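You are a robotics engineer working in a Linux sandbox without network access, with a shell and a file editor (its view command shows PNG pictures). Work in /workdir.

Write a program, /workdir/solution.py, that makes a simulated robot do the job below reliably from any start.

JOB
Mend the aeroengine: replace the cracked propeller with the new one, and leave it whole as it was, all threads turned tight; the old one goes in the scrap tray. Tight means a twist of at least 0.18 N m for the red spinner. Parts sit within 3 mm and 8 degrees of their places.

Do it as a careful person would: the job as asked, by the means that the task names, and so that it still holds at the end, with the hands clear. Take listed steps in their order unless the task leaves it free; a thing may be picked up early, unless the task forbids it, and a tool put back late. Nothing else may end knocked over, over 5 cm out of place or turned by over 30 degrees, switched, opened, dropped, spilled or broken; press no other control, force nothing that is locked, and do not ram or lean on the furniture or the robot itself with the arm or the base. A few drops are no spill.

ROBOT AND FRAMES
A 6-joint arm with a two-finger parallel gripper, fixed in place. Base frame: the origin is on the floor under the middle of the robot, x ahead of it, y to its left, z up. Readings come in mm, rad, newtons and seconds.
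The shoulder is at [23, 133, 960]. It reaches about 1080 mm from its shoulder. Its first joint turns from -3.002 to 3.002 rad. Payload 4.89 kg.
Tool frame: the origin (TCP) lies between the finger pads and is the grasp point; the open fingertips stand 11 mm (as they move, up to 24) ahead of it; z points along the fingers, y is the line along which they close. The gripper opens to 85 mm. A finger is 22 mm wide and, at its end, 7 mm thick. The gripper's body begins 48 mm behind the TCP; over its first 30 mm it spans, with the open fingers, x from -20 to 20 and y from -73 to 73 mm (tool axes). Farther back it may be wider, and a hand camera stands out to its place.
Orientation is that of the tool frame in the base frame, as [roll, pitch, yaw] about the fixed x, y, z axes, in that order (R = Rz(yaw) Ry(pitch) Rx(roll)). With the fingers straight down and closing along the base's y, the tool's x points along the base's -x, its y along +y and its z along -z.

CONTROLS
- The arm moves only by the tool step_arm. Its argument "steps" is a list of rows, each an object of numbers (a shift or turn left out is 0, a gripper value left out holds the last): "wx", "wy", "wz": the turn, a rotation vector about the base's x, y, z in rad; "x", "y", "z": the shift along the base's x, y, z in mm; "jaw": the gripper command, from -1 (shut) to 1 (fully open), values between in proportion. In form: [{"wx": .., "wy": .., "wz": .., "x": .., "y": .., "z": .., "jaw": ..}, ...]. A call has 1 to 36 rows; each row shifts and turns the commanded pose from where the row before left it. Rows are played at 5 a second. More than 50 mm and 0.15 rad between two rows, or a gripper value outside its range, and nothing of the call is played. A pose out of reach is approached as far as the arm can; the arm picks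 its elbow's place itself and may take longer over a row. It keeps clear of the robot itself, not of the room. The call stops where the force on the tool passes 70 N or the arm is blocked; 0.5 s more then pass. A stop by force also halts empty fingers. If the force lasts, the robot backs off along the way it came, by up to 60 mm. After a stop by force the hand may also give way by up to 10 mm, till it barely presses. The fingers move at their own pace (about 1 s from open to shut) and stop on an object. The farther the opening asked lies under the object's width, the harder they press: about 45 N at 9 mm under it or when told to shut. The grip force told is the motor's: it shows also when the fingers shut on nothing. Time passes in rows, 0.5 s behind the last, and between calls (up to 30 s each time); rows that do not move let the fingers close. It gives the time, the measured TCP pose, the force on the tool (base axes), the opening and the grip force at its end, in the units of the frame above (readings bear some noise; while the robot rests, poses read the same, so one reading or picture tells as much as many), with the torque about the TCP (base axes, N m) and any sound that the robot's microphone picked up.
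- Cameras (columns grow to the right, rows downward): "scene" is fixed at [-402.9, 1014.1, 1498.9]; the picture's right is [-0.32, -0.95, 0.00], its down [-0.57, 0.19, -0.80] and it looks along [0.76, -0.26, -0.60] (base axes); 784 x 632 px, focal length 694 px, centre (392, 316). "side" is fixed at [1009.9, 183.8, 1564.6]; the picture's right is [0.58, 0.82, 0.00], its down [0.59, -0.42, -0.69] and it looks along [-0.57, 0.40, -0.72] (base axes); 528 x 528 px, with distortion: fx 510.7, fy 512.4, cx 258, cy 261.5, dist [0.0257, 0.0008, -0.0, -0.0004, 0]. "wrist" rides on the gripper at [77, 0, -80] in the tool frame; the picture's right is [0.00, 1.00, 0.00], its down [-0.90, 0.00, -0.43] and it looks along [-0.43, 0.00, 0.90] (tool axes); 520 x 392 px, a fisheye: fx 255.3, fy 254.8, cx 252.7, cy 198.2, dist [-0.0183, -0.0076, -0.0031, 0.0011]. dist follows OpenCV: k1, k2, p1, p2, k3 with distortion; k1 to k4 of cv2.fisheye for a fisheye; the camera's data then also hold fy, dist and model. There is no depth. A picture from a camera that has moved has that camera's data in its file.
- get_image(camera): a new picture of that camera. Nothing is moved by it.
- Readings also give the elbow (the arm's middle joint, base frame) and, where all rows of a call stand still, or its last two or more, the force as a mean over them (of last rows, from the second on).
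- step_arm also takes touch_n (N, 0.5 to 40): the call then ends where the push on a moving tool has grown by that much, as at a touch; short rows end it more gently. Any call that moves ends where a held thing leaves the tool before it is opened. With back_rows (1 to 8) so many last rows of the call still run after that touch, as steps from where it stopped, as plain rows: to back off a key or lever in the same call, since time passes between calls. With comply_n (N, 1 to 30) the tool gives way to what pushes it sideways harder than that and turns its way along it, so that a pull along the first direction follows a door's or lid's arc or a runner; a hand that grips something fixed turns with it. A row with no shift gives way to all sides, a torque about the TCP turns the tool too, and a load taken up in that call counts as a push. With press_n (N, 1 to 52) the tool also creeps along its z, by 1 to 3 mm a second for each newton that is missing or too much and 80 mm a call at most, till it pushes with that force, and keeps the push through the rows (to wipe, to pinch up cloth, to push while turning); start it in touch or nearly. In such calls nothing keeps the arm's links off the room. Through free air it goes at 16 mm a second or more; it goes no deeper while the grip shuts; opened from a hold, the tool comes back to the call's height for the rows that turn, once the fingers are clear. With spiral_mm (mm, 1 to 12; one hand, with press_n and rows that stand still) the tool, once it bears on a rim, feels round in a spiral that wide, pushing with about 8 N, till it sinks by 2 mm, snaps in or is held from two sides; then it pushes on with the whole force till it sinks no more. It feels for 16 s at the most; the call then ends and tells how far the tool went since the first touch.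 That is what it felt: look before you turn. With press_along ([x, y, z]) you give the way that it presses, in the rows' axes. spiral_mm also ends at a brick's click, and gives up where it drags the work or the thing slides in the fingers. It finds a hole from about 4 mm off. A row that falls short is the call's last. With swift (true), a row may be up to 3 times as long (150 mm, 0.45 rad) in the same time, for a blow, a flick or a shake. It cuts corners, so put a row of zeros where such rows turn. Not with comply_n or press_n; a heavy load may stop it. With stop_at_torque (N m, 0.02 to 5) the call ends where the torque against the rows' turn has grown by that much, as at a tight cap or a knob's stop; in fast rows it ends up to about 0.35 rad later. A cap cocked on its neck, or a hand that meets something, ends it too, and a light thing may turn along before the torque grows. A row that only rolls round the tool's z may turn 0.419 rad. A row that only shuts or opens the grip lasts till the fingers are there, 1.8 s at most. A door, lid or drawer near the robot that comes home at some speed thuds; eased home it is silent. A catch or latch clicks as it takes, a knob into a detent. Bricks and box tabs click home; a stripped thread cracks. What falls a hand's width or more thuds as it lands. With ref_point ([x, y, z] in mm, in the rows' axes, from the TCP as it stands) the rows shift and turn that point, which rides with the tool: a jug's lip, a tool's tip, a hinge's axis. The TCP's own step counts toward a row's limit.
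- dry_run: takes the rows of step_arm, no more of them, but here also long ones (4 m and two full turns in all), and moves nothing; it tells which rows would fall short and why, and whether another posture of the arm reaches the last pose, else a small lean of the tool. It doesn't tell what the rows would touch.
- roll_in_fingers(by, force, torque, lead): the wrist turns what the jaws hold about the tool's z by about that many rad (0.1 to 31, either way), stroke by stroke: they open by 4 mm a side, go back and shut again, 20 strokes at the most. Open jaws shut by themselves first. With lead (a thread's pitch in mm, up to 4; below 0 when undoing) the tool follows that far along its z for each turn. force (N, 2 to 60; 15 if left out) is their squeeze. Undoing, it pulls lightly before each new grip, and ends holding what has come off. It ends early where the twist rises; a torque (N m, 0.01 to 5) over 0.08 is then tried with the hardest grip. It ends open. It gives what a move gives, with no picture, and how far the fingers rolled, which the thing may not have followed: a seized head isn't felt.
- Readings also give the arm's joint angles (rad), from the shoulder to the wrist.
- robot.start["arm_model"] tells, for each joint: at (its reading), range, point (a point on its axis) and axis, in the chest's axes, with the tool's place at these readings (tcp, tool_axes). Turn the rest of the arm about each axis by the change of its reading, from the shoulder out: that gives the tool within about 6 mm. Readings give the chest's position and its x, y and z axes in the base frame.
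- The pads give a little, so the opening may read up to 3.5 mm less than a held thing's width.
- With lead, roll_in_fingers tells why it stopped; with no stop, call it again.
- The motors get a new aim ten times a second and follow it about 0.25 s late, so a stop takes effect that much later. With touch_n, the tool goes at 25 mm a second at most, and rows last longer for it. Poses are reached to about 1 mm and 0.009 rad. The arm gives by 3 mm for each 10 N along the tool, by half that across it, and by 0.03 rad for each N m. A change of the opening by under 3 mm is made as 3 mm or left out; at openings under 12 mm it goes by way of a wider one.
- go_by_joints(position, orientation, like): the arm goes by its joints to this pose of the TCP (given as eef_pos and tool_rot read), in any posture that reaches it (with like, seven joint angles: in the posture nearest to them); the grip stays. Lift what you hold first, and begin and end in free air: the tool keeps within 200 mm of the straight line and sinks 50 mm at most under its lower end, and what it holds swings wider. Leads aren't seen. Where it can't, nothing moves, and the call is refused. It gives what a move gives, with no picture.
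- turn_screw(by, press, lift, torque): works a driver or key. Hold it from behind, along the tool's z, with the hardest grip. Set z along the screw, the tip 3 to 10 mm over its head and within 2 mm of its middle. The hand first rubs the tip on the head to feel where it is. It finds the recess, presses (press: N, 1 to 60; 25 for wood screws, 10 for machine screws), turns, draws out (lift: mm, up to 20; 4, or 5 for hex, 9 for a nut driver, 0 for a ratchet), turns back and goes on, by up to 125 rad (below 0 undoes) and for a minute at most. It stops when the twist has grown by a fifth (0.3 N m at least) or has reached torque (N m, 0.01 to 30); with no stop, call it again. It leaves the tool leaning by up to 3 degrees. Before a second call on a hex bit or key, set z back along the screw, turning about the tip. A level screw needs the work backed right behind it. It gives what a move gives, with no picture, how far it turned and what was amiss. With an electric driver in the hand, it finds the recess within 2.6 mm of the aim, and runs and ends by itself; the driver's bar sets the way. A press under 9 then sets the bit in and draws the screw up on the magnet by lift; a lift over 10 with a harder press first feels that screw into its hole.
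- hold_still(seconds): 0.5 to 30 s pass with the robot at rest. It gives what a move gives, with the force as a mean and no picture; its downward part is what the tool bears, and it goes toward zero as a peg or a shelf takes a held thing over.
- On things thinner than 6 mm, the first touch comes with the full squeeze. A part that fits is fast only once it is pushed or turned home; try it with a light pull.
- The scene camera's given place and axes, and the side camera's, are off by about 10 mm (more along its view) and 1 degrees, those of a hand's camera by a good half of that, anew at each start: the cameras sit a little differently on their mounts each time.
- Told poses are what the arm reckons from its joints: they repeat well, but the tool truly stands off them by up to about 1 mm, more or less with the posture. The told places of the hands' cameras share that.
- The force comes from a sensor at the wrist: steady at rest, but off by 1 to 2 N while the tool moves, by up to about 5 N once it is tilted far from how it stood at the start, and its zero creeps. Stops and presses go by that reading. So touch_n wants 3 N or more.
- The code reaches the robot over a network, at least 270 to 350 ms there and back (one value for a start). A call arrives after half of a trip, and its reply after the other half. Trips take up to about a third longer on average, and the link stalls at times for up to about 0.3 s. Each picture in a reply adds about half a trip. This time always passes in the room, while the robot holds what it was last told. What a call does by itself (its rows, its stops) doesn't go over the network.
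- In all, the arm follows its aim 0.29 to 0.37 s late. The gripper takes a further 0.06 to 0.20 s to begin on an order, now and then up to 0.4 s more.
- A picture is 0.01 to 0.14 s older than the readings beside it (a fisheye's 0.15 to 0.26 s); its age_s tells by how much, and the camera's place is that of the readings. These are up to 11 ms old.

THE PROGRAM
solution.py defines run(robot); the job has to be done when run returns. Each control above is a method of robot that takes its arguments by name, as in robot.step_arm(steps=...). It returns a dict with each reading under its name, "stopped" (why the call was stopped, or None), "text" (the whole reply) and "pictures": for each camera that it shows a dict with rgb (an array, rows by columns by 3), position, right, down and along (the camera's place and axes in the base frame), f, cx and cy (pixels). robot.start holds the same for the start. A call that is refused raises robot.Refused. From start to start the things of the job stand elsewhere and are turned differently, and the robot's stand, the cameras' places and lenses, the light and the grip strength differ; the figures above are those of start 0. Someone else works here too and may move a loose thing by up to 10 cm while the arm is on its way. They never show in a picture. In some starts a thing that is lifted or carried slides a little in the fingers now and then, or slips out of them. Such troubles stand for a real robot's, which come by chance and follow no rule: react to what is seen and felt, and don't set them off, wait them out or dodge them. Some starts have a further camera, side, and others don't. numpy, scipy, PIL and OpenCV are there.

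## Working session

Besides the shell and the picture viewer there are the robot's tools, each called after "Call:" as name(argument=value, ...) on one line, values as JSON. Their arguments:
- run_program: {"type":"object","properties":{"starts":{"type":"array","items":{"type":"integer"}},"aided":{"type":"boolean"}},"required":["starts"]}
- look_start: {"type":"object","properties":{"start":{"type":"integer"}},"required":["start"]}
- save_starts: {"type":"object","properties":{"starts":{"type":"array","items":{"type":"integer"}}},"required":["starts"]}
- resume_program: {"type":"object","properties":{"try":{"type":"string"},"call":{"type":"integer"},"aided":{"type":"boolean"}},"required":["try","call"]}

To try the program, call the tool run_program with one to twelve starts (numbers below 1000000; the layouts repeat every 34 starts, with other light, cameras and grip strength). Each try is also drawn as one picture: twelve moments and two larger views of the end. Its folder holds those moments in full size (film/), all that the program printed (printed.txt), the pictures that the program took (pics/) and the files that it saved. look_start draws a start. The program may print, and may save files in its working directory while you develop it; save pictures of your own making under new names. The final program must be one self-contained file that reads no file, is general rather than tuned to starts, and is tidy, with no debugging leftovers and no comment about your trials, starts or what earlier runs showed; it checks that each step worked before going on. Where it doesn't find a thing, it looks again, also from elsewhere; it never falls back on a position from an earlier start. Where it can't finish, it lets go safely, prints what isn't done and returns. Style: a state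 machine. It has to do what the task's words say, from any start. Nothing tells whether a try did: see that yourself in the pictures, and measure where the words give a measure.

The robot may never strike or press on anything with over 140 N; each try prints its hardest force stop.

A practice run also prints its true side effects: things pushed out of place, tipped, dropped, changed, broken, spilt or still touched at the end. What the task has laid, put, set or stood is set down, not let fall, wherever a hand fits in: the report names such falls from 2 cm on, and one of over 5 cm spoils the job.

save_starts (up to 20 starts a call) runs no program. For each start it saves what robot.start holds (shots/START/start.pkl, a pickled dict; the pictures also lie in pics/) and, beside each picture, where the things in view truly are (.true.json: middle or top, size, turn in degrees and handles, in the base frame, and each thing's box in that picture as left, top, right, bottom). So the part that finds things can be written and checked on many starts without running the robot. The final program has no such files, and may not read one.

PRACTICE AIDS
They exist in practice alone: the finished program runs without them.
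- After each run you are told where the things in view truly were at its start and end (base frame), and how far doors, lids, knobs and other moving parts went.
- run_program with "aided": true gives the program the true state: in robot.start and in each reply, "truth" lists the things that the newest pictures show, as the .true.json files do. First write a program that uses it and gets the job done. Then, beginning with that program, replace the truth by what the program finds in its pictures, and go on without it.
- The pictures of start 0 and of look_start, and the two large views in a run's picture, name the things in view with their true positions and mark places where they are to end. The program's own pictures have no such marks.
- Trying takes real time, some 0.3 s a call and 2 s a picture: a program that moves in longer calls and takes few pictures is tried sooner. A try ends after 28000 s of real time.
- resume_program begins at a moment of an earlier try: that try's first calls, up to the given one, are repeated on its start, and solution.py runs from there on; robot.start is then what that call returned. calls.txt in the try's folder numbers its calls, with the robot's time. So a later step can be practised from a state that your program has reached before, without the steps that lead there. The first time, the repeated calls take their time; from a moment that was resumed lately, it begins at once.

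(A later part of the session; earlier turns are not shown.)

```bash
cd /workdir && cat src/30_models.py src/40_find.py src/50_arm.py src/60_world.py
```

```text
# ---------------------------------------------------------------- shapes of the things

MAT_HALF, MAT_THICK = np.array([275.0, 110.0]), 9.0
TRAY_HALF, TRAY_HEIGHT, TRAY_FLOOR = np.array([102.0, 44.5]), 24.0, 4.0
LEAFLET_LONG, LEAFLET_DEEP, LEAFLET_TOP = 420.0, 193.0, np.array([140.0, 262.0])
SPINNER_RADIUS, SPINNER_HALF = 15.0, 17.7
PLATE_RADIUS, PLATE_HALF = 17.0, 4.5
BLADE_REACH, HUB_HALF = 84.0, np.array([16.0, 13.0, 7.0])
HUB_HOLES = ((4.4, 14, 0), (2.4, 8, -11), (2.4, 8, 11))
# Sections of a blade: distance from the middle, half chord, half thickness, pitch angle.
BLADE = np.array([[20, 8.8, 4.0, 0.67], [30, 10.0, 3.0, 0.55], [42, 12.3, 2.4, 0.43], [55, 12.7, 2.0, 0.35],
                  [68, 11.1, 1.8, 0.27], [76, 8.6, 1.7, 0.25], [82, 4.2, 1.6, 0.22]])
# The engine, from the middle of its foot.
CYLINDER_STEP = 2 * np.pi / 7
FOOT_RADIUS, FLANGE_TOP, SHAFT_TOP = 66.3, 88.0, 122.0
ROCKER_PLACE, ROCKER_HALF = np.array([74.9, 7.0, 65.0]), np.array([3.0, 3.7])


def slab_edge(half, low, high, eye, tint):
    edges = []
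    for start, end in rectangle(half):
        along = unit(end - start)
        z = low if (eye[:2] - start) @ [along[1], -along[0]] > 0 else high
        edges.append(line_edge([*start, z], [*end, z], int(np.linalg.norm(end - start) / 15), tint))
    return np.vstack(edges)


def mat_model(eye):
    return slab_edge(MAT_HALF, -MAT_THICK, 0.0, eye, TEALER)


def tray_model(eye):
    return slab_edge(TRAY_HALF, 0.0, TRAY_HEIGHT, eye, ANY)


def leaflet_model(eye):
    """From the front corner next to the mat; x points to the mat, y to the back."""
    return np.vstack([line_edge([0, 0, 0], [0, LEAFLET_DEEP, 0], 16), line_edge([-150, 0, 4], [0, 0, 4], 10),
                      line_edge([0, 0, 4], [0, *(0.7 * LEAFLET_TOP)], 12)])


def rocker_edges():
    """The bright caps at the ends of the seven cylinders."""
    rows = []
    for k, side in product(range(7), (-1, 1)):
        rocker = Pose(np.zeros(3), about_z(k * CYLINDER_STEP)) @ Pose(ROCKER_PLACE * [1, side, 1])
        rows += [line_edge(rocker.out([*start, 0]), rocker.out([*end, 0]), 2, -DARKER)
                 for start, end in rectangle(ROCKER_HALF)[:3]]
    return np.vstack(rows)


ROCKER_EDGES = rocker_edges()


def engine_model(eye):
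    foot = ring_edge(FOOT_RADIUS, 2.5, 49, tint=-TEALER)
    return np.vstack([ROCKER_EDGES, foot[foot[:, :2] @ eye[:2] > -1000]])


SPINNER_SKIN = np.vstack([ring(SPINNER_RADIUS, -SPINNER_HALF, 48)] + [
    ring(SPINNER_RADIUS * np.cos(a) ** 1.3, SPINNER_HALF - 23.4 * (1 - np.sin(a)), 48)
    for a in np.linspace(0, np.pi / 2, 14)])


def spinner_model(eye):
    return convex_edge(SPINNER_SKIN, eye, 40, REDDER)


def plate_model(eye):
    return np.vstack([ring_edge(PLATE_RADIUS, PLATE_HALF, 36), ring_edge(4.3, PLATE_HALF, 14)])


def blade_skin():
    """Rings of points round both blades."""
    reach = np.linspace(BLADE[0, 0], BLADE[-1, 0], 16)
    chord, thick, pitch = (np.interp(reach, BLADE[:, 0], BLADE[:, k])[:, None] for k in (1, 2, 3))
    circle = ring(1, 0, 24)
    across = (chord * circle[:, 0] + 1j * thick * circle[:, 1]) * np.exp(1j * pitch)
    one = np.stack(np.broadcast_arrays(reach[:, None], across.real, across.imag), -1)
    return np.stack([one, one * [-1, -1, 1]])


BLADE_SKIN = blade_skin()


def blades_model(eye):
    side = np.cross([1, 0, 0], -eye)
    edges = []
    for blade in BLADE_SKIN:
        offset = blade - eye
        bearing = (offset @ side) / -(offset[..., 1:] @ eye[1:])
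        for pick, way in ((bearing.argmax(1), -1), (bearing.argmin(1), 1)):
            points = blade[np.arange(len(blade)), pick]
            along = unit(np.gradient(points, axis=0))
            edges.append(edge(points, way * along * np.sign(along[:, :1])))
        end = np.sign(blade[0, 0, 0])
        edges += 3 * [edge([[end * BLADE_REACH, 0, 0]], [0, end, 0])]
    return np.vstack(edges)


def propeller_model(eye):
    top = HUB_HALF[2]
    edges = [blades_model(eye)]
    if eye[2] > 0.25 * np.linalg.norm(eye):
        edges += [ring_edge(radius, top, count, x, DARKER) for radius, count, x in HUB_HOLES]
    for start, end in rectangle(HUB_HALF[:2]):
        edges.append(line_edge([*start, top], [*end, top], 8))
        if start[1] == end[1] and eye[1] / start[1] > 1:
            edges.append(line_edge([*start, -top], [*end, -top], 8))
    return np.vstack(edges)


# ---------------------------------------------------------------- finding things by colour and outline

# Colours: log(red / green), log(blue / green), and how far each may be off.
TEAL, WOOD, GREY = (-0.32, -0.10, 0.22, 0.22), (0.37, -0.47, 0.16, 0.20), (0.08, -0.10, 0.14, 0.18)
RED, YELLOW = (1.30, -0.25, 0.55, 0.50), (0.24, -1.25, 0.20, 0.52)
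OCHRE, BROWN, PALE = (0.32, -0.60, 0.15, 0.22), (0.42, -0.32, 0.15, 0.13), (0.14, -0.20, 0.12, 0.14)


def likeness(rgb, colour):
    chroma = np.log((rgb[..., ::2] + 4) / (rgb[..., 1:2] + 4))
    return 1 / (1 + (((chroma - colour[:2]) / colour[2:]) ** 2).sum(-1) ** 2)


def patch(xs, ys, mirrored=False):
    points = np.array(list(product(xs, ys)), float)
    return np.vstack([points, -points]) if mirrored else points


def rings(*radii):
    return np.vstack([ring(radius, 0, 24)[:, :2] for radius in radii])


def spokes(radii, widths, phase):
    return np.vstack([patch(radii, widths) @ about_z((k + phase) * CYLINDER_STEP)[:2, :2].T for k in range(7)])


def propeller_pattern(body, tips):
    reach = np.arange(10, 68, 4)
    return [(patch((73, 76, 79), (-2, 0, 2), True), tips, 0.6), (patch(reach, (-4, 0, 4), True), body, 0.4),
            (patch(reach, (-22, -18, 18, 22), True), body, -0.2), (patch((72, 78), (-18, 18), True), tips, -0.4)]


@dataclass(frozen=True, eq=False)
class Kind:
    """How a thing looks: its edges, and patches of colour (points, colour, weight) at `height` over its origin."""
    name: str
    model: object
    pattern: list
    height: float
    period: float = 0.0
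    step: float = 2.0


MAT_FACE = patch(np.arange(-265, 266, 10), np.arange(-100, 101, 10))
MAT = Kind("mat", mat_model, [(MAT_FACE, TEAL, 1), (MAT_FACE, WOOD, -1),
                              (dotted(rectangle(MAT_HALF + 15), 10), TEAL, -1)], 0, np.pi, 10)
TRAY = Kind("scrap tray", tray_model, [(patch(np.arange(-95, 96, 10), np.arange(-38, 39, 9.5)), GREY, 1),
                                       (dotted(rectangle(TRAY_HALF + 14), 10), GREY, -1)], TRAY_HEIGHT / 2, np.pi, 4)
LEAFLET = Kind("leaflet", leaflet_model, [
    (patch((-25, -15, -5), np.arange(5, 190, 8)), GREY, 1), (patch((5, 12), np.arange(-10, 200, 8)), GREY, -0.7),
    (patch(np.arange(-60, 0, 8), (-14, -6)), GREY, -0.3)], 0, 2 * np.pi, 3)
ENGINE = Kind("engine", engine_model, [(spokes((40, 50, 60, 70), (-6, 0, 6), 0), GREY, 1),
                                       (spokes((60, 70, 80), (-6, 0, 6), 0.5), GREY, -1)], 60, CYLINDER_STEP)
SPINNER = Kind("spinner", spinner_model, [(rings(4, 8, 12), RED, 1), (rings(26), RED, -1)], 0)
PLATE = Kind("hub plate", plate_model, [(rings(8, 11, 14), GREY, 1), (rings(23), GREY, -1)], PLATE_HALF)
OLD = Kind("cracked propeller", propeller_model, propeller_pattern(BROWN, PALE), 1, np.pi)
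NEW = Kind("new propeller", propeller_model, propeller_pattern(OCHRE, YELLOW), 1, np.pi)


def colour_match(views, kind, pose):
    """How well the pictures show the thing's colours there, from 0 to 1."""
    total = 0.0
    for points, colour, weight in kind.pattern:
        points = pose.out(np.column_stack([points, np.full(len(points), kind.height)]))
        values = np.concatenate([likeness(view.colours(points[view.sees(points)]), colour) for view in views])
        total += weight * values.sum() / max(len(values), len(points) / 2)
    return total


def candidates(views, kind, middle, half, count, yaws=None):
    """The level poses within `half` of the pose `middle`, along its axes, whose colours match best."""
    size = max(np.abs(points).max() for points, _, _ in kind.pattern)
    xs, ys = (np.arange(-reach - size, reach + size, kind.step) for reach in half)
    cells = np.stack([*np.meshgrid(xs, ys), np.zeros((len(ys), len(xs)))], -1)
    points = middle.out(cells) + kind.height * UP
    above = [(view.colours(points), view.sees(points)) for view in views]
    seen = np.maximum(sum(valid for _, valid in above), 1)
    maps = {colour: (sum(likeness(rgb, colour) * valid for rgb, valid in above) / seen).astype(np.float32)
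            for _, colour, _ in kind.pattern}
    if yaws is None:
        yaws = np.arange(0, kind.period or 1e-3, min(0.06, 2 * kind.step / size))
    centre = int(1.2 * size / kind.step) + 2
    scores = np.zeros((len(yaws),) + seen.shape, np.float32)
    for (k, yaw), colour in product(enumerate(yaws), maps):
        kernel = np.zeros((2 * centre + 1, 2 * centre + 1), np.float32)
        for spots, _, weight in (part for part in kind.pattern if part[1] == colour):
            cols, rows = np.round(about_z(yaw)[:2, :2] @ spots.T / kind.step).astype(int) + centre
            np.add.at(kernel, (rows, cols), weight / len(spots))
        scores[k] += cv2.filter2D(maps[colour], -1, kernel, borderType=cv2.BORDER_CONSTANT)
    best = np.where((np.abs(cells[..., :2]) <= half).all(-1), scores.max(0), 0)
    found = []
    while len(found) < count and best.max() > 0.15:
        cell = np.unravel_index(best.argmax(), best.shape)
        found.append(middle @ Pose(cells[cell], about_z(yaws[scores[(slice(None), *cell)].argmax()])))
        best[np.linalg.norm(cells - cells[cell], axis=-1) < 20] = 0
    return found


# ---------------------------------------------------------------- the arm

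UPPER_ARM, FOREARM, WRIST_SIDE, WRIST_BEND, WRIST_TO_TCP = 425.0, 392.0, 134.0, 100.0, 242.0
ROLL_LIMIT = 2.85


class Arm:
    def __init__(self, robot):
        self.robot = robot
        start = robot.start
        self.shoulder = np.add(start["chest position"], start["arm_model"]["point"][0])
        self.read(start)
        self.camera_on_tool = self.tool.inverse() @ View(start["pictures"]["wrist"]).told
        self.mount = np.zeros(6)

    def read(self, reply):
        self.tool = Pose(reply["eef_pos"], Rotation.from_euler("xyz", reply["tool_rot"]).as_matrix())
        self.gap = float(np.clip(reply["finger_gap"], 0, FULL_GAP))
        self.squeeze, self.moment = reply["gripper_force"], np.array(reply["moment"])
        return reply["stopped"]

    def look(self):
        view = View(self.robot.get_image(camera="wrist")["pictures"]["wrist"], self.mount)
        self.tool = view.told @ self.camera_on_tool.inverse()
        for piece in finger_pieces(self.gap):
            view.hide(self.tool.out(piece))
        return view

    def swing(self, place):
        """The first joint's angle that puts the wrist there."""
        x, y = (place - self.shoulder)[:2]
        return np.arctan2(y, x) - np.arcsin(WRIST_SIDE / max(np.hypot(x, y), WRIST_SIDE))

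    def posture(self, tool):
        """Reach to spare, the last joint's angle, and balls round wrist and forearm."""
        along = tool.axes[:, 2]
        wrist = tool.place - WRIST_TO_TCP * along
        left = about_z(self.swing(wrist))[:, 1]
        outward = unit(np.cross(along, left))
        bend = wrist - WRIST_BEND * outward
        end = bend - WRIST_SIDE * left
        span = np.linalg.norm(end - self.shoulder)
        back = (self.shoulder - end) / span
        rise = np.arccos(np.clip((span ** 2 + FOREARM ** 2 - UPPER_ARM ** 2) / (2 * span * FOREARM), -1, 1))
        elbow = end + FOREARM * (turn(rise * left) @ back)
        centres = np.vstack([np.linspace(wrist, bend, 3), np.linspace(bend, end, 4), np.linspace(end, elbow, 10)])
        roll = np.arctan2(np.cross(-outward, tool.axes[:, 0]) @ -along, -outward @ tool.axes[:, 0])
        return UPPER_ARM + FOREARM - span, roll, np.column_stack([centres, np.full(len(centres), 48.0)])

    def upright(self, place, roll=0.0):
        """The tool straight down, with the camera toward the robot and then turned by `roll`."""
        place = np.array(place, float)
        return Pose(place, about_z(self.swing(place) + np.pi + roll) @ DOWN)

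    def way(self, start, goal, step, turn_step):
        """Poses on the line to the goal, turning the way round that the last joint allows."""
        leans = [tipping(-UP, pose.axes[:, 2]) for pose in (start, goal)]
        yaws = [Pose(pose.place, turn(-lean) @ pose.axes).yaw for pose, lean in zip((start, goal), leans)]
        expected = self.posture(goal)[1] - self.posture(start)[1] + wrap(self.swing(goal.place) - self.swing(start.place))
        spin = expected + wrap(yaws[1] - yaws[0] - expected)
        count = int(max(np.linalg.norm(goal.place - start.place) / step,
                        (abs(spin) + np.linalg.norm(leans[1] - leans[0])) / turn_step)) + 1
        return [Pose(start.place + t * (goal.place - start.place),
                     turn(leans[0] + t * (leans[1] - leans[0])) @ about_z(yaws[0] + t * spin) @ DOWN)
                for t in np.arange(1, count + 1) / count]

    def move(self, goal, step=30.0, **guards):
        """Goes straight to the goal; returns why it stopped short, if it did."""
        poses = [self.tool] + self.way(self.tool, goal, step, min(0.14, step / 100))
        rows = [dict(zip(("x", "y", "z", "wx", "wy", "wz"),
                         map(float, [*(after.place - before.place), *angle_of(after.axes @ before.axes.T)])))
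                for before, after in zip(poses, poses[1:])] + [{"x": 0.0}]
        for first in range(0, len(rows), 36):
            stopped = self.read(self.robot.step_arm(steps=rows[first:first + 36], **guards))
            if stopped:
                return stopped
        return None

    def go(self, goal, step=30.0, **guards):
        stopped = self.move(goal, step, **guards)
        if stopped:
            raise Trouble(f"a move was cut short ({stopped})")

    def settle(self, goal):
        """Goes the last bit, and once more if the arm stands off."""
        for _ in range(3):
            if np.linalg.norm(goal.place - self.tool.place) < 0.4 and \
                    np.linalg.norm(angle_of(goal.axes @ self.tool.axes.T)) < 0.006:
                return
            self.go(goal, 8)

    def feel(self, distance, force=4.0):
        """Goes down until it touches; tells whether it did."""
        stopped = self.move(self.tool.shifted(-distance * UP), 2.0, touch_n=force)
        if stopped and "held thing left" in stopped:
            raise Trouble("the part left the fingers")
        return bool(stopped)

    def stay(self, rows=3, **guards):
        return self.read(self.robot.step_arm(steps=[{"x": 0.0}] * rows, **guards))

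    def draw_back(self, distance):
        """Backs off along the fingers, giving way where something binds."""
        goal = self.tool.backed(distance)
        for _ in range(4):
            left = (self.tool.place - goal.place) @ goal.axes[:, 2]
            stopped = self.move(self.tool.backed(left), 5.0, touch_n=7)
            if not stopped or "held thing left" in stopped:
                return
            self.stay(comply_n=2)
        raise Trouble("the hand is caught")

    def set_gap(self, gap):
        self.read(self.robot.step_arm(steps=[{"jaw": float(2 * min(gap / FULL_GAP, 1) - 1)}]))
        self.stay(1)

    def roll(self, direction, squeeze, torque):
        """Turns what the jaws hold along its thread until the robot tells of an end."""
        for _ in range(3):
            stopped = self.read(self.robot.roll_in_fingers(
                by=31 * direction, force=squeeze, torque=torque, lead=THREAD_PITCH * direction))
            if stopped:
                return stopped
        return "it turns without end"

    def twist(self, torque):
        """Turns the shut hand the tightening way, bit by bit; tells whether the twist rose to this torque."""
        self.stay(5)
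        unloaded = self.moment[2]
        for _ in range(20):
            stopped = self.read(self.robot.step_arm(steps=[{"wz": -0.01}] * 6 + [{"x": 0.0}] * 5, stop_at_torque=torque))
            if stopped or self.moment[2] - unloaded > torque:
                return not stopped or "torque grew" in stopped
        return False


# ---------------------------------------------------------------- what stands where

THREAD_PITCH, THREAD_LENGTH = 1.25, 5.5
WORK_AREA = MAT_HALF + 50


@dataclass(frozen=True, eq=False)
class Part:
    """A part of the stack: its looks, and the height of its middle on the engine."""
    kind: Kind
    half: np.ndarray  # half sizes where it is gripped
    core: np.ndarray  # close points where it is gripped
    skin: np.ndarray  # sparse points all over it
    seat: float

    @property
    def round(self):
        return not self.kind.period

    @property
    def turns(self):
        """The turns about its axis that leave it the same, the smallest first."""
        return sorted(np.radians(np.arange(-180, 180, 18 if self.round else 180)), key=abs)


PROPELLER_CORE = np.vstack([BLADE_SKIN.reshape(-1, 3)] + [
    (x, y, z) for x in np.linspace(-16, 16, 17) for y, z in dotted(rectangle(HUB_HALF[1:]), 1)])
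PLATE_CORE = np.vstack([ring(PLATE_RADIUS, z, 48) for z in np.linspace(-PLATE_HALF, PLATE_HALF, 10)])
SPINNER_CORE = np.vstack([ring(SPINNER_RADIUS, z, 48) for z in np.arange(12) - SPINNER_HALF] + [SPINNER_SKIN])
PROPELLER_SKIN = np.vstack([BLADE_SKIN[:, ::3, ::6].reshape(-1, 3), list(product((-1, 1), repeat=3)) * HUB_HALF])
OLD_PROPELLER, NEW_PROPELLER = (
    Part(kind, HUB_HALF, PROPELLER_CORE, PROPELLER_SKIN, FLANGE_TOP + HUB_HALF[2]) for kind in (OLD, NEW))
HUB_PLATE = Part(PLATE, np.array([PLATE_RADIUS, PLATE_RADIUS, PLATE_HALF]), PLATE_CORE,
                 PLATE_CORE.reshape(-1, 48, 3)[::9, ::4].reshape(-1, 3), NEW_PROPELLER.seat + HUB_HALF[2] + PLATE_HALF)
RED_SPINNER = Part(SPINNER, np.array([SPINNER_RADIUS, SPINNER_RADIUS, SPINNER_HALF]), SPINNER_CORE,
                   SPINNER_SKIN.reshape(-1, 48, 3)[::2, ::4].reshape(-1, 3), HUB_PLATE.seat + PLATE_HALF + SPINNER_HALF)
MENDED = [NEW_PROPELLER, HUB_PLATE, RED_SPINNER]
PARTS = MENDED + [OLD_PROPELLER]


def outside(excess):
    return np.linalg.norm(np.maximum(excess, 0), axis=-1) + np.minimum(excess.max(-1), 0)


def box(pose, middle, half):
    return lambda points: outside(np.abs(pose.into(points) - middle) - half)


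def post(pose, radius, low, high):
    def distance(points):
        x, y, z = pose.into(points).T
        return outside(np.stack([np.hypot(x, y) - radius, np.maximum(z - high, low - z)], -1))
    return distance


def wedge(pose):
    def distance(points):
        x, y, z = pose.into(points).T
        front = (z * LEAFLET_TOP[0] - y * LEAFLET_TOP[1]) / np.linalg.norm(LEAFLET_TOP)
        back = ((y - LEAFLET_DEEP) * LEAFLET_TOP[1] + z * (LEAFLET_DEEP - LEAFLET_TOP[0])) / np.linalg.norm(LEAFLET_TOP)
        return outside(np.stack([np.maximum(x, -x - LEAFLET_LONG), np.maximum(front, back), z - LEAFLET_TOP[1]], -1)) - 6
    return distance


class World:
    """The poses of the things as last seen, and the parts that sit on the engine."""

    def __init__(self):
        self.mat = self.tray = self.leaflet = self.engine = None
        self.pin_angle = 0.0
        self.stack = {OLD_PROPELLER: 0.0, HUB_PLATE: 0.0, RED_SPINNER: 0.0}  # and how far each is above its seat
        self.loose = {}

    @property
    def level(self):
        return self.mat.place[2]

    def seat(self, part):
        return self.engine @ Pose(part.seat * UP, about_z(self.pin_angle))

    def pose_of(self, part):
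        return self.seat(part).shifted(self.stack[part] * UP) if part in self.stack else self.loose.get(part)

    def forget(self, part):
        self.stack.pop(part, None)
        self.loose.pop(part, None)

    @property
    def wanted(self):
        """The part that goes on the shaft next, once the cracked propeller is off."""
        return None if OLD_PROPELLER in self.stack else next((part for part in MENDED if part not in self.stack), None)

    def in_tray(self, part):
        pose = self.loose.get(part)
        return pose is not None and (np.abs(self.tray.into(pose.out(part.skin))[:, :2]) < TRAY_HALF).all()

    def floor(self, points, border=0.0):
        """The height of the bench, the mat or the tray's floor under each point."""
        on_mat, in_tray = ((np.abs(pose.into(points)[..., :2]) < half).all(-1)
                           for pose, half in ((self.mat, MAT_HALF + border), (self.tray, TRAY_HALF)))
        return self.level + np.where(in_tray, TRAY_FLOOR, np.where(on_mat, 0, -MAT_THICK))

    def obstacles(self, but=None):
        """Distance functions of everything that the hand has to keep off."""
        engine = self.engine
        solids = [post(engine, FOOT_RADIUS, 0, 16), post(engine, 35, 0, 76), post(engine, 18, 0, FLANGE_TOP),
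                  post(engine, 4, 0, SHAFT_TOP)]
        solids += [box(engine.nudged([0, 0, 0, 0, 0, k * CYLINDER_STEP]), (54, 0, 50), (25, 14, 19)) for k in range(7)]
        if self.tray:
            solids += [box(self.tray, (*(0.97 * (start + end) / 2), 0), (*(np.abs(end - start) / 2 + 2), TRAY_HEIGHT))
                       for start, end in rectangle(TRAY_HALF)]
        if self.leaflet:
            solids.append(wedge(self.leaflet))
        for part in (part for part in PARTS if part is not but and self.pose_of(part)):
            pose, (_, wide, high) = self.pose_of(part), part.half
            solids.append(post(pose, wide, -high, high) if part.round else box(pose, 0, (BLADE_REACH, wide, high)))
        return solids

    def resting(self, part, pose):
        """The pose level on whatever lies under it."""
        return pose.levelled().at_height(self.floor(pose.place) + part.half[2])

    def mat_margin(self, points):
        """How far within the mat's edge the points lie."""
        return -(np.abs(self.mat.into(points)[..., :2]) - MAT_HALF).max(-1)
```

```bash
cd /workdir && cat src/65_sight.py src/70_plan.py
```

```text
# ---------------------------------------------------------------- reading the pictures

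LEVEL = [4, 4, 0, 0, 0, 0.06]
WIDE = (12, 9, 6, 4, 3, 2, 1.5)
SURE = 0.82


def best_fit(views, kind, guesses, spread, axes=None, reaches=(6, 4, 3, 2, 1.5), least=0.55, colour=0.2):
    """The best of the fits from these guesses, if the pictures bear it out, and its quality."""
    best = None
    for guess in guesses:
        pose, quality = fit_pose(views, kind.model, guess, spread, axes, reaches)
        if quality > least and colour_match(views, kind, pose) > colour:
            best, least = pose, quality
            if quality > SURE:
                break
    return best, least


def spot_mat(views, middle, half, levels):
    """Roughly where the mat is; its y points away from the robot."""
    found = [pose for z in levels for pose in candidates(views, MAT, middle.at_height(z), half, 1)]
    if not found:
        return None
    mat = max(found, key=lambda pose: colour_match(views, MAT, pose))
    return mat if mat.axes[:, 1] @ mat.place > 0 else mat.nudged([0, 0, 0, 0, 0, np.pi])


def fit_mat(views, mat):
    guesses = [mat.nudged([x, 0, 0, 0, 0, 0]) for x in (0, -25, 25)]
    return best_fit(views, MAT, guesses, [20, 20, 25, 0, 0, 0.08], reaches=(20, 16) + WIDE, least=0.5)[0]


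def find_leaflet(views, world):
    ahead = world.mat @ Pose([-MAT_HALF[0] - 80, -MAT_HALF[1], 3 - MAT_THICK])
    guesses = candidates(views, LEAFLET, ahead, (90, 110), 3, np.arange(-0.3, 0.31, 0.03))
    return best_fit(views, LEAFLET, guesses, [6, 10, 0, 0, 0, 0.04], reaches=WIDE[1:], least=0.5, colour=0.45)[0]


def find_fixture(views, world, kind, last, least):
    """Tray or engine: where it was last, or else anywhere on the mat."""
    pose, quality = best_fit(views, kind, [last] if last else [], LEVEL, least=least, colour=0.3)
    if quality < 0.6:
        guesses = candidates(views, kind, world.mat, WORK_AREA, 4)
        pose = best_fit(views, kind, guesses, LEVEL, reaches=WIDE[1:], least=quality + 0.05, colour=0.3)[0] or pose
    if pose and last:
        pose = pose.nudged([0, 0, 0, 0, 0, wrap(pose.yaw - last.yaw, kind.period) - (pose.yaw - last.yaw)])
    return pose


def find_pin_angle(views, world):
    """The drive pins lie along the cracked propeller."""
    hub = world.engine.shifted(OLD_PROPELLER.seat * UP)
    guess = max((hub.nudged([0, 0, 0, 0, 0, a]) for a in np.arange(0, np.pi, 0.03)),
                key=lambda pose: colour_match(views, OLD, pose))
    pose, quality = fit_pose(views, blades_model, guess, [0.5, 0.5, 0.5, 0, 0, 0.06])
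    return wrap(pose.yaw - hub.yaw, np.pi) if quality > 0.5 else None


def calibrate(views, world, mount, level_spread):
    """Fits the hand camera's mount, the mat and the engine to pictures from several sides."""
    def poses(x):
        return world.mat.nudged([*x[6:9], 0, 0, x[9]]), world.engine.nudged([*x[10:12], x[8], 0, 0, x[12]])

    def layout(x):
        mat, engine = poses(x)
        for view in views:
            view.camera = view.told.nudged(mount + x[:6])
        shown = ((mat_model, mat), (engine_model, engine), (spinner_model, engine.shifted(RED_SPINNER.seat * UP)))
        return [(view, model, pose) for view in views for model, pose in shown]

    spread = [6, 6, 10, 0.012, 0.012, 0.012, 10, 10, level_spread, 0.03, 10, 10, 0.05]
    x, quality = fit_edges(layout, spread, (24, 20, 16) + WIDE + (1.5,))
    if quality < 0.6:
        raise Trouble("the pictures of the engine do not agree")
    world.mat, world.engine = poses(x)
    return mount + x[:6]


def find_on_shaft(view, world, part):
    """How far above its seat the part sits on the shaft, if it does."""
    seat = world.seat(part)
    guesses = [seat.shifted(z * UP) for z in np.arange(0, SHAFT_TOP + part.half[2] - part.seat + 3, 4)]
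    spread = [0.7, 0.7, 3, 0.02, 0.02, 0 if part.round else 0.08]
    pose, _ = best_fit([view], part.kind, guesses, spread, least=0.55, colour=0.3)
    if pose is None or pose.apart(seat) > 3.5 or pose.place[2] < seat.place[2] - 3.5:
        return None
    return max(pose.place[2] - seat.place[2], 0.0)


def fit_loose(view, world, part, spots, least):
    """Fits a part that lies about: level, or else tipped over."""
    views, level = [view], [world.resting(part, spot) for spot in spots]
    flat = [view.along_ray(spot.levelled(), world.level + floor + part.half[2])
            for spot in spots for floor in (0, -MAT_THICK, TRAY_FLOOR)]
    flat = [pose for pose in flat if abs(world.resting(part, pose).place[2] - pose.place[2]) < 1]
    pose, quality = best_fit(views, part.kind, flat, [4, 4, 0, 0, 0, 0 if part.round else 0.06], least=least, colour=0.35)
    if pose and quality > SURE:
        return pose
    tipped = [spot for spot in spots if spot.tilt > 0.1]
    if part is RED_SPINNER:
        spread = [1, 4, 4, 0.3, 0.15, 0]
        tipped += [spot.nudged([0, 0, -3, 0, 0, yaw]).nudged([0, 0, 0, 0, 1.7, 0])
                   for spot in level for yaw in np.arange(0, 2 * np.pi, 0.8)]
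    elif part is HUB_PLATE:
        spread = [4, 4, 2, 0.2, 0.2, 0]
        tipped = [spot.at_height(world.level) for spot in level if abs(world.mat_margin(spot.place)) < PLATE_RADIUS]
    else:
        spread = [4, 4, 2, 0.3, 0.05, 0.06]
        tipped += [spot.at_height(max(spot.place[2], world.level + 4)).nudged([0, 0, 0, roll, 0, 0])
                   for spot in level for roll in (0, 0.35, -0.35, 0.65, -0.65, 1.57)]
    return best_fit(views, part.kind, tipped, spread, least=quality + (0.08 if pose else 0), colour=0.35)[0] or pose


def find_loose(view, world, part, area=WORK_AREA):
    """A loose part: where it was last, or else anywhere in the area round the mat's middle."""
    last = world.loose.get(part)
    pose = last and fit_loose(view, world, part, [last], 0.62)
    if pose is None:
        yaws = [last.yaw - world.mat.yaw] if last and part.round else None
        spots = candidates([view], part.kind, world.mat.shifted(part.half[2] * UP), area, 4, yaws)
        pose = fit_loose(view, world, part, [spot for spot in spots if spot.apart(world.engine) > FOOT_RADIUS], 0.72)
    return pose


def squeezed(part, grip, gap):
    """The part's pose in the tool frame once the pads have centred it; they turn a blade on edge."""
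    along = grip.into([0, 0, fingertip(gap)])[0]
    axes = grip.axes
    if not part.round and abs(along) > BLADE[1, 0] and gap < 10:
        pitch = np.sign(along) * np.interp(abs(along), BLADE[:, 0], BLADE[:, 3])
        chord = axes @ [0, np.cos(pitch), np.sin(pitch)]
        axes = turn(tipping(chord, unit(chord * [1, 0, 1]))) @ axes
    return Pose(grip.place * [1, 0, 1], axes)


def find_in_hand(view, tool, part, grip):
    """The part's pose in the tool frame; the pads may have squared it, and it may have slid between them."""
    across = grip.axes[:, 1]
    flush = tipping(across, np.array([0, np.sign(across[1]), 0]))
    if part.round:
        flush = tipping(grip.axes[:, 2], unit(grip.axes[:, 2] * [1, 0, 1]))
    grips = [Pose(grip.place * [1, 0, 1], turn(share * flush) @ grip.axes)
             for share in ((1, 0.5, 0) if np.linalg.norm(flush) > 0.1 else (1,))]
    slides = [(0, 0, 0), *np.vstack([np.eye(3), -np.eye(3)]) * (5, 5, 0.15), (0, 0, 0.3), (0, 0, -0.3)]
    guesses = [(tool @ held).nudged([x, 0, z, 0, pitch, 0], tool.axes) for x, z, pitch in slides for held in grips]
    spread = [3, 0.7, 2, 0.01 if len(grips) == 1 else 0.1, 0.03 if part.round else 0.1, 0 if part.round else 0.01]
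    pose, _ = best_fit([view], part.kind, guesses, spread, tool.axes, WIDE[1:], least=0.5, colour=0.0)
    return pose and tool.inverse() @ pose


# ---------------------------------------------------------------- planning

SPARE_REACH, GRASP_ROOM, TRAVEL_ROOM = 5.0, 4.0, 10.0
APPROACH, TOE, LEAST_BITE = 55.0, 2.0, 3.0
PLAYS = (18.0, 10.0)
MAX_LEAN, TIPPED = 0.9, 0.15
PITCHES, ROLLS = np.radians(np.arange(-50, 51, 10)), np.radians(np.arange(-21, 22, 7))
CLUTTER_FROM, CLUTTER_HEIGHT = 150.0, 50.0


@dataclass
class Station:
    """Where the tool takes a part or lets it go, and how wide the fingers open there."""
    tool: Pose
    opening: float


class Planner:
    def __init__(self, arm, world):
        self.arm, self.world = arm, world

    def rooms(self, tool, gap, solids, load=None):
        """How far hand, wrist and load keep off each obstacle and the bench; minus infinity if out of reach."""
        spare, roll, links = self.arm.posture(tool)
        if spare < SPARE_REACH or abs(roll) > ROLL_LIMIT:
            return np.full(len(solids) + 1, -np.inf)
        balls = hand_balls(round(gap))
        if load is not None:
            balls = np.vstack([balls, np.column_stack([load, np.zeros(len(load))])])
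        points, radii = np.vstack([tool.out(balls[:, :3]), links[:, :3]]), np.append(balls[:, 3], links[:, 3])
        _, back, height = self.world.mat.into(points).T
        over_bench = (height - radii - CLUTTER_HEIGHT * (back + radii > CLUTTER_FROM))[radii > 0]
        return np.array([(solid(points) - radii).min() for solid in solids] + [over_bench.min()])

    def first_clear(self, stations, solids, load=None, room=GRASP_ROOM):
        """The first of these stations that the hand can come to along its fingers."""
        for station in stations:
            if all(self.rooms(station.tool.backed(back), station.opening, solids, load).min() > room
                   for back in (3, APPROACH, APPROACH / 2)):
                return station
        return None

    def release(self, tools, width, solids, load=None):
        return self.first_clear((Station(tool, width + play) for tool in tools for play in PLAYS), solids, load)

    def route(self, goal, load=None):
        """Stops on the lowest clear way to the goal."""
        arm, start, solids = self.arm, self.arm.tool, self.world.obstacles()
        ends = np.array([self.rooms(pose, arm.gap, solids, load) for pose in (start, goal)])
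        needed = np.where(np.isfinite(ends), np.minimum(ends - 1, TRAVEL_ROOM), TRAVEL_ROOM).min(0)

        def raised(pose, z, pull):
            lifted = pose.backed(max(z - pose.place[2], 0) / -pose.axes[2, 2])
            return lifted.shifted(pull * unit((arm.shoulder - pose.place) * [1, 1, 0]))

        def clear(stops):
            return all((self.rooms(pose, arm.gap, solids, load) > needed).all()
                       for first, second in zip([start] + stops, stops) for pose in arm.way(first, second, 12, 0.12))

        if clear([goal]):
            return [goal]
        for pull, height in product((0, 25, 60, 120), (120, 150, 170, 190, 220)):
            stops = [raised(pose, self.world.level + height, pull) for pose in (start, goal)] + [goal]
            if clear(stops):
                return stops
        raise Trouble("there is no clear way")

    def viewpoint(self, place, height, roll, load=None):
        """A pose from which the hand camera looks down on the place."""
        solids = self.world.obstacles()
        for pull, more in product(range(0, 200, 20), (0, 0.4, -0.4)):
            tool = self.arm.upright([*place[:2], self.world.level + height], roll + more)
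            tool = tool.shifted(pull * unit((self.arm.shoulder - tool.place) * [1, 1, 0]) - 20 * tool.axes[:, 0])
            if self.rooms(tool, self.arm.gap, solids, load).min() > 1.5 * TRAVEL_ROOM:
                return tool
        raise Trouble("there is no place to look from")

    def reach_down(self, tool, gaps, lowest):
        """The tool moved along its fingers till their tips are just over the floor, and not under `lowest`."""
        corners = tool.out(np.vstack([fingertip_corners(gap).reshape(-1, 3) for gap in gaps]))
        floor = np.maximum(self.world.floor(corners, 2.0) + 0.5, lowest)
        return tool.backed((floor - corners[:, 2]).max() / -tool.axes[2, 2])

    def pinch(self, part, pose, tool, play, on_blade):
        """The grasp along this tool pose, and how deep the pads bite."""
        core = pose.out(part.core)
        x, y, _ = tool.into(core).T
        width = np.ptp(y[np.abs(x) < 11])
        lowest = -np.inf if on_blade else core[:, 2].min() + TOE + (part is RED_SPINNER)
        tool = self.reach_down(tool, (0 if on_blade else width, width + play), lowest)
        depth = np.where(np.abs(x) < 11, fingertip(width) - tool.into(core)[:, 2], -1.0)
        if on_blade or depth.max() <= 0:  # a blade turns on edge between the pads
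            return Station(tool, width + play), depth.max() / 2
        bites = [depth[side * y > (side * y[depth > 0]).max() - 0.5].max() for side in (-1, 1)]
        return Station(tool, width + play), min(bites)

    def grasps(self, part, pose, leans, offsets=(0,)):
        """Grasps across the part, at these offsets from its middle; the squarest and deepest come first."""
        top = pose.axes[:, 2]
        lying, tipped = part.round and pose.tilt > 1, not part.round and pose.tilt > TIPPED
        yaws = np.arctan2(top[1], top[0]) + np.array([0, np.pi]) if lying else pose.yaw + np.array(part.turns)
        options = []
        for (pitch, roll), yaw, play, offset in product(leans, yaws, PLAYS, offsets):
            if offset and roll:
                continue
            tool = Pose(pose.out([offset, 0, 0]), about_z(yaw) @ turn([roll, 0, 0]) @ turn([0, pitch, 0]) @ DOWN)
            if tipped:  # the low finger has to come first, or the hub slides off its ledge
                tool = tool.shifted(-1.5 * unit(top * [1, 1, 0]))
            station, bite = self.pinch(part, pose, tool, play, offset != 0)
            bite *= np.cos(pitch)
            askew = np.arccos(np.clip(-top @ tool.axes[:, 2], -1, 1)) + abs(top @ tool.axes[:, 1])
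            cost = askew - 0.2 * min(bite, 7) + 0.02 * abs(self.arm.posture(tool)[1]) - 0.01 * play
            cost += abs(offset) / 100 + (bool(offset) != tipped)
            options += [(cost, station)] if bite > LEAST_BITE else []
        return [station for _, station in sorted(options, key=lambda option: option[0])]

    def square_grasp(self, part, pose, room=GRASP_ROOM):
        """A grasp from straight above, for a part that lies level and no lower than the mat."""
        if pose.tilt > TIPPED or pose.place[2] < self.world.level + part.half[2] - 2:
            return None
        return self.first_clear(self.grasps(part, pose, [(0, 0)]), self.world.obstacles(but=part), room=room)

    def grasp(self, part):
        """A grasp from straight above, or else with the hand leaning, or by a blade."""
        pose = self.world.pose_of(part)
        station = self.square_grasp(part, pose)
        if station or part in self.world.stack:
            return station
        rolls, offsets = ([0], [0]) if part.round else (ROLLS, (0, 48, -48, 62, -62))
        return self.first_clear(self.grasps(part, pose, product(PITCHES, rolls), offsets), self.world.obstacles(but=part))

    def mounting(self, part, grip):
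        """The pose that has the held part on its seat."""
        seat = self.world.seat(part)
        tools = [seat.nudged([0, 0, 0, 0, 0, angle]) @ grip.inverse() for angle in part.turns]
        if not part.round or part is RED_SPINNER:
            tools.sort(key=lambda tool: abs(self.arm.posture(tool)[1]))
        return self.release(tools, 2 * part.half[1], self.world.obstacles())

    def placing(self, part, grip, target):
        """The pose that sets the held part down at the target, as level as the hand's lean allows."""
        lean = tipping((target @ grip.inverse()).axes[:, 2], -UP)
        excess = max(0.0, 1 - MAX_LEAN / max(np.linalg.norm(lean), 1e-6))
        tool = Pose(target.place, turn(excess * lean) @ target.axes) @ grip.inverse()
        points = tool.out(np.vstack([grip.out(part.skin), *fingertip_corners(self.arm.gap)]))
        return tool.shifted((self.world.floor(target.place) - points[:, 2].min()) * UP)

    def scrapping(self, part, grip):
        """The pose that lays the held propeller along the scrap tray."""
        options = [(abs(y) / 100 + abs(roll), self.placing(part, grip, self.world.tray.nudged([0, y, 0, roll, 0, 0])
                                                           .nudged([0, 0, 0, 0, 0, angle])))
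                   for y, roll, angle in product((0, 7, -7, 13, -13), (0, 0.14, -0.14, 0.26, -0.26), part.turns)]
        options.sort(key=lambda option: option[0] + 0.02 * abs(self.arm.posture(option[1])[1]))
        return self.release([tool for _, tool in options], self.arm.gap + 1, self.world.obstacles(), grip.out(part.skin))

    def parking(self, part, grip):
        """The pose that sets the held part down on a free stretch of the mat, where it is easy to take again."""
        world, arm = self.world, self.arm
        solids = world.obstacles() + [box(world.tray, 0, (*TRAY_HALF, TRAY_HEIGHT))]
        held = (arm.tool @ grip).levelled()
        yaws = [held.yaw] if part.round else held.yaw + np.radians(np.arange(-90, 90, 15))
        options = []
        for x, y, yaw in product(np.arange(-250, 251, 12.5), np.arange(-80, 81, 10), yaws):
            target = Pose(world.mat.out([x, y, part.half[2]]), about_z(yaw))
            outline = target.out(part.skin[::3] * [1, 1, 0])
            margin = world.mat_margin(outline).min()
            if margin > 8:
                room = min((solid(np.vstack([outline, outline + 60 * UP])).min() for solid in solids))
                worth = min(room, 70) + 0.6 * min(margin, 60) - 0.06 * target.apart(arm.tool) - 4 * abs(yaw - held.yaw)
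                options += [(worth, target)] if room > 12 else []
        options.sort(key=lambda option: -option[0])
        for least, (_, target) in product((TRAVEL_ROOM, GRASP_ROOM), options):
            tools = [self.placing(part, grip, target.nudged([0, 0, 0, 0, 0, angle])) for angle in part.turns]
            station = self.release(tools, max(arm.gap + 1, 2 * part.half[1]), solids)
            if station and self.square_grasp(part, target, least):
                return station
        return None
```

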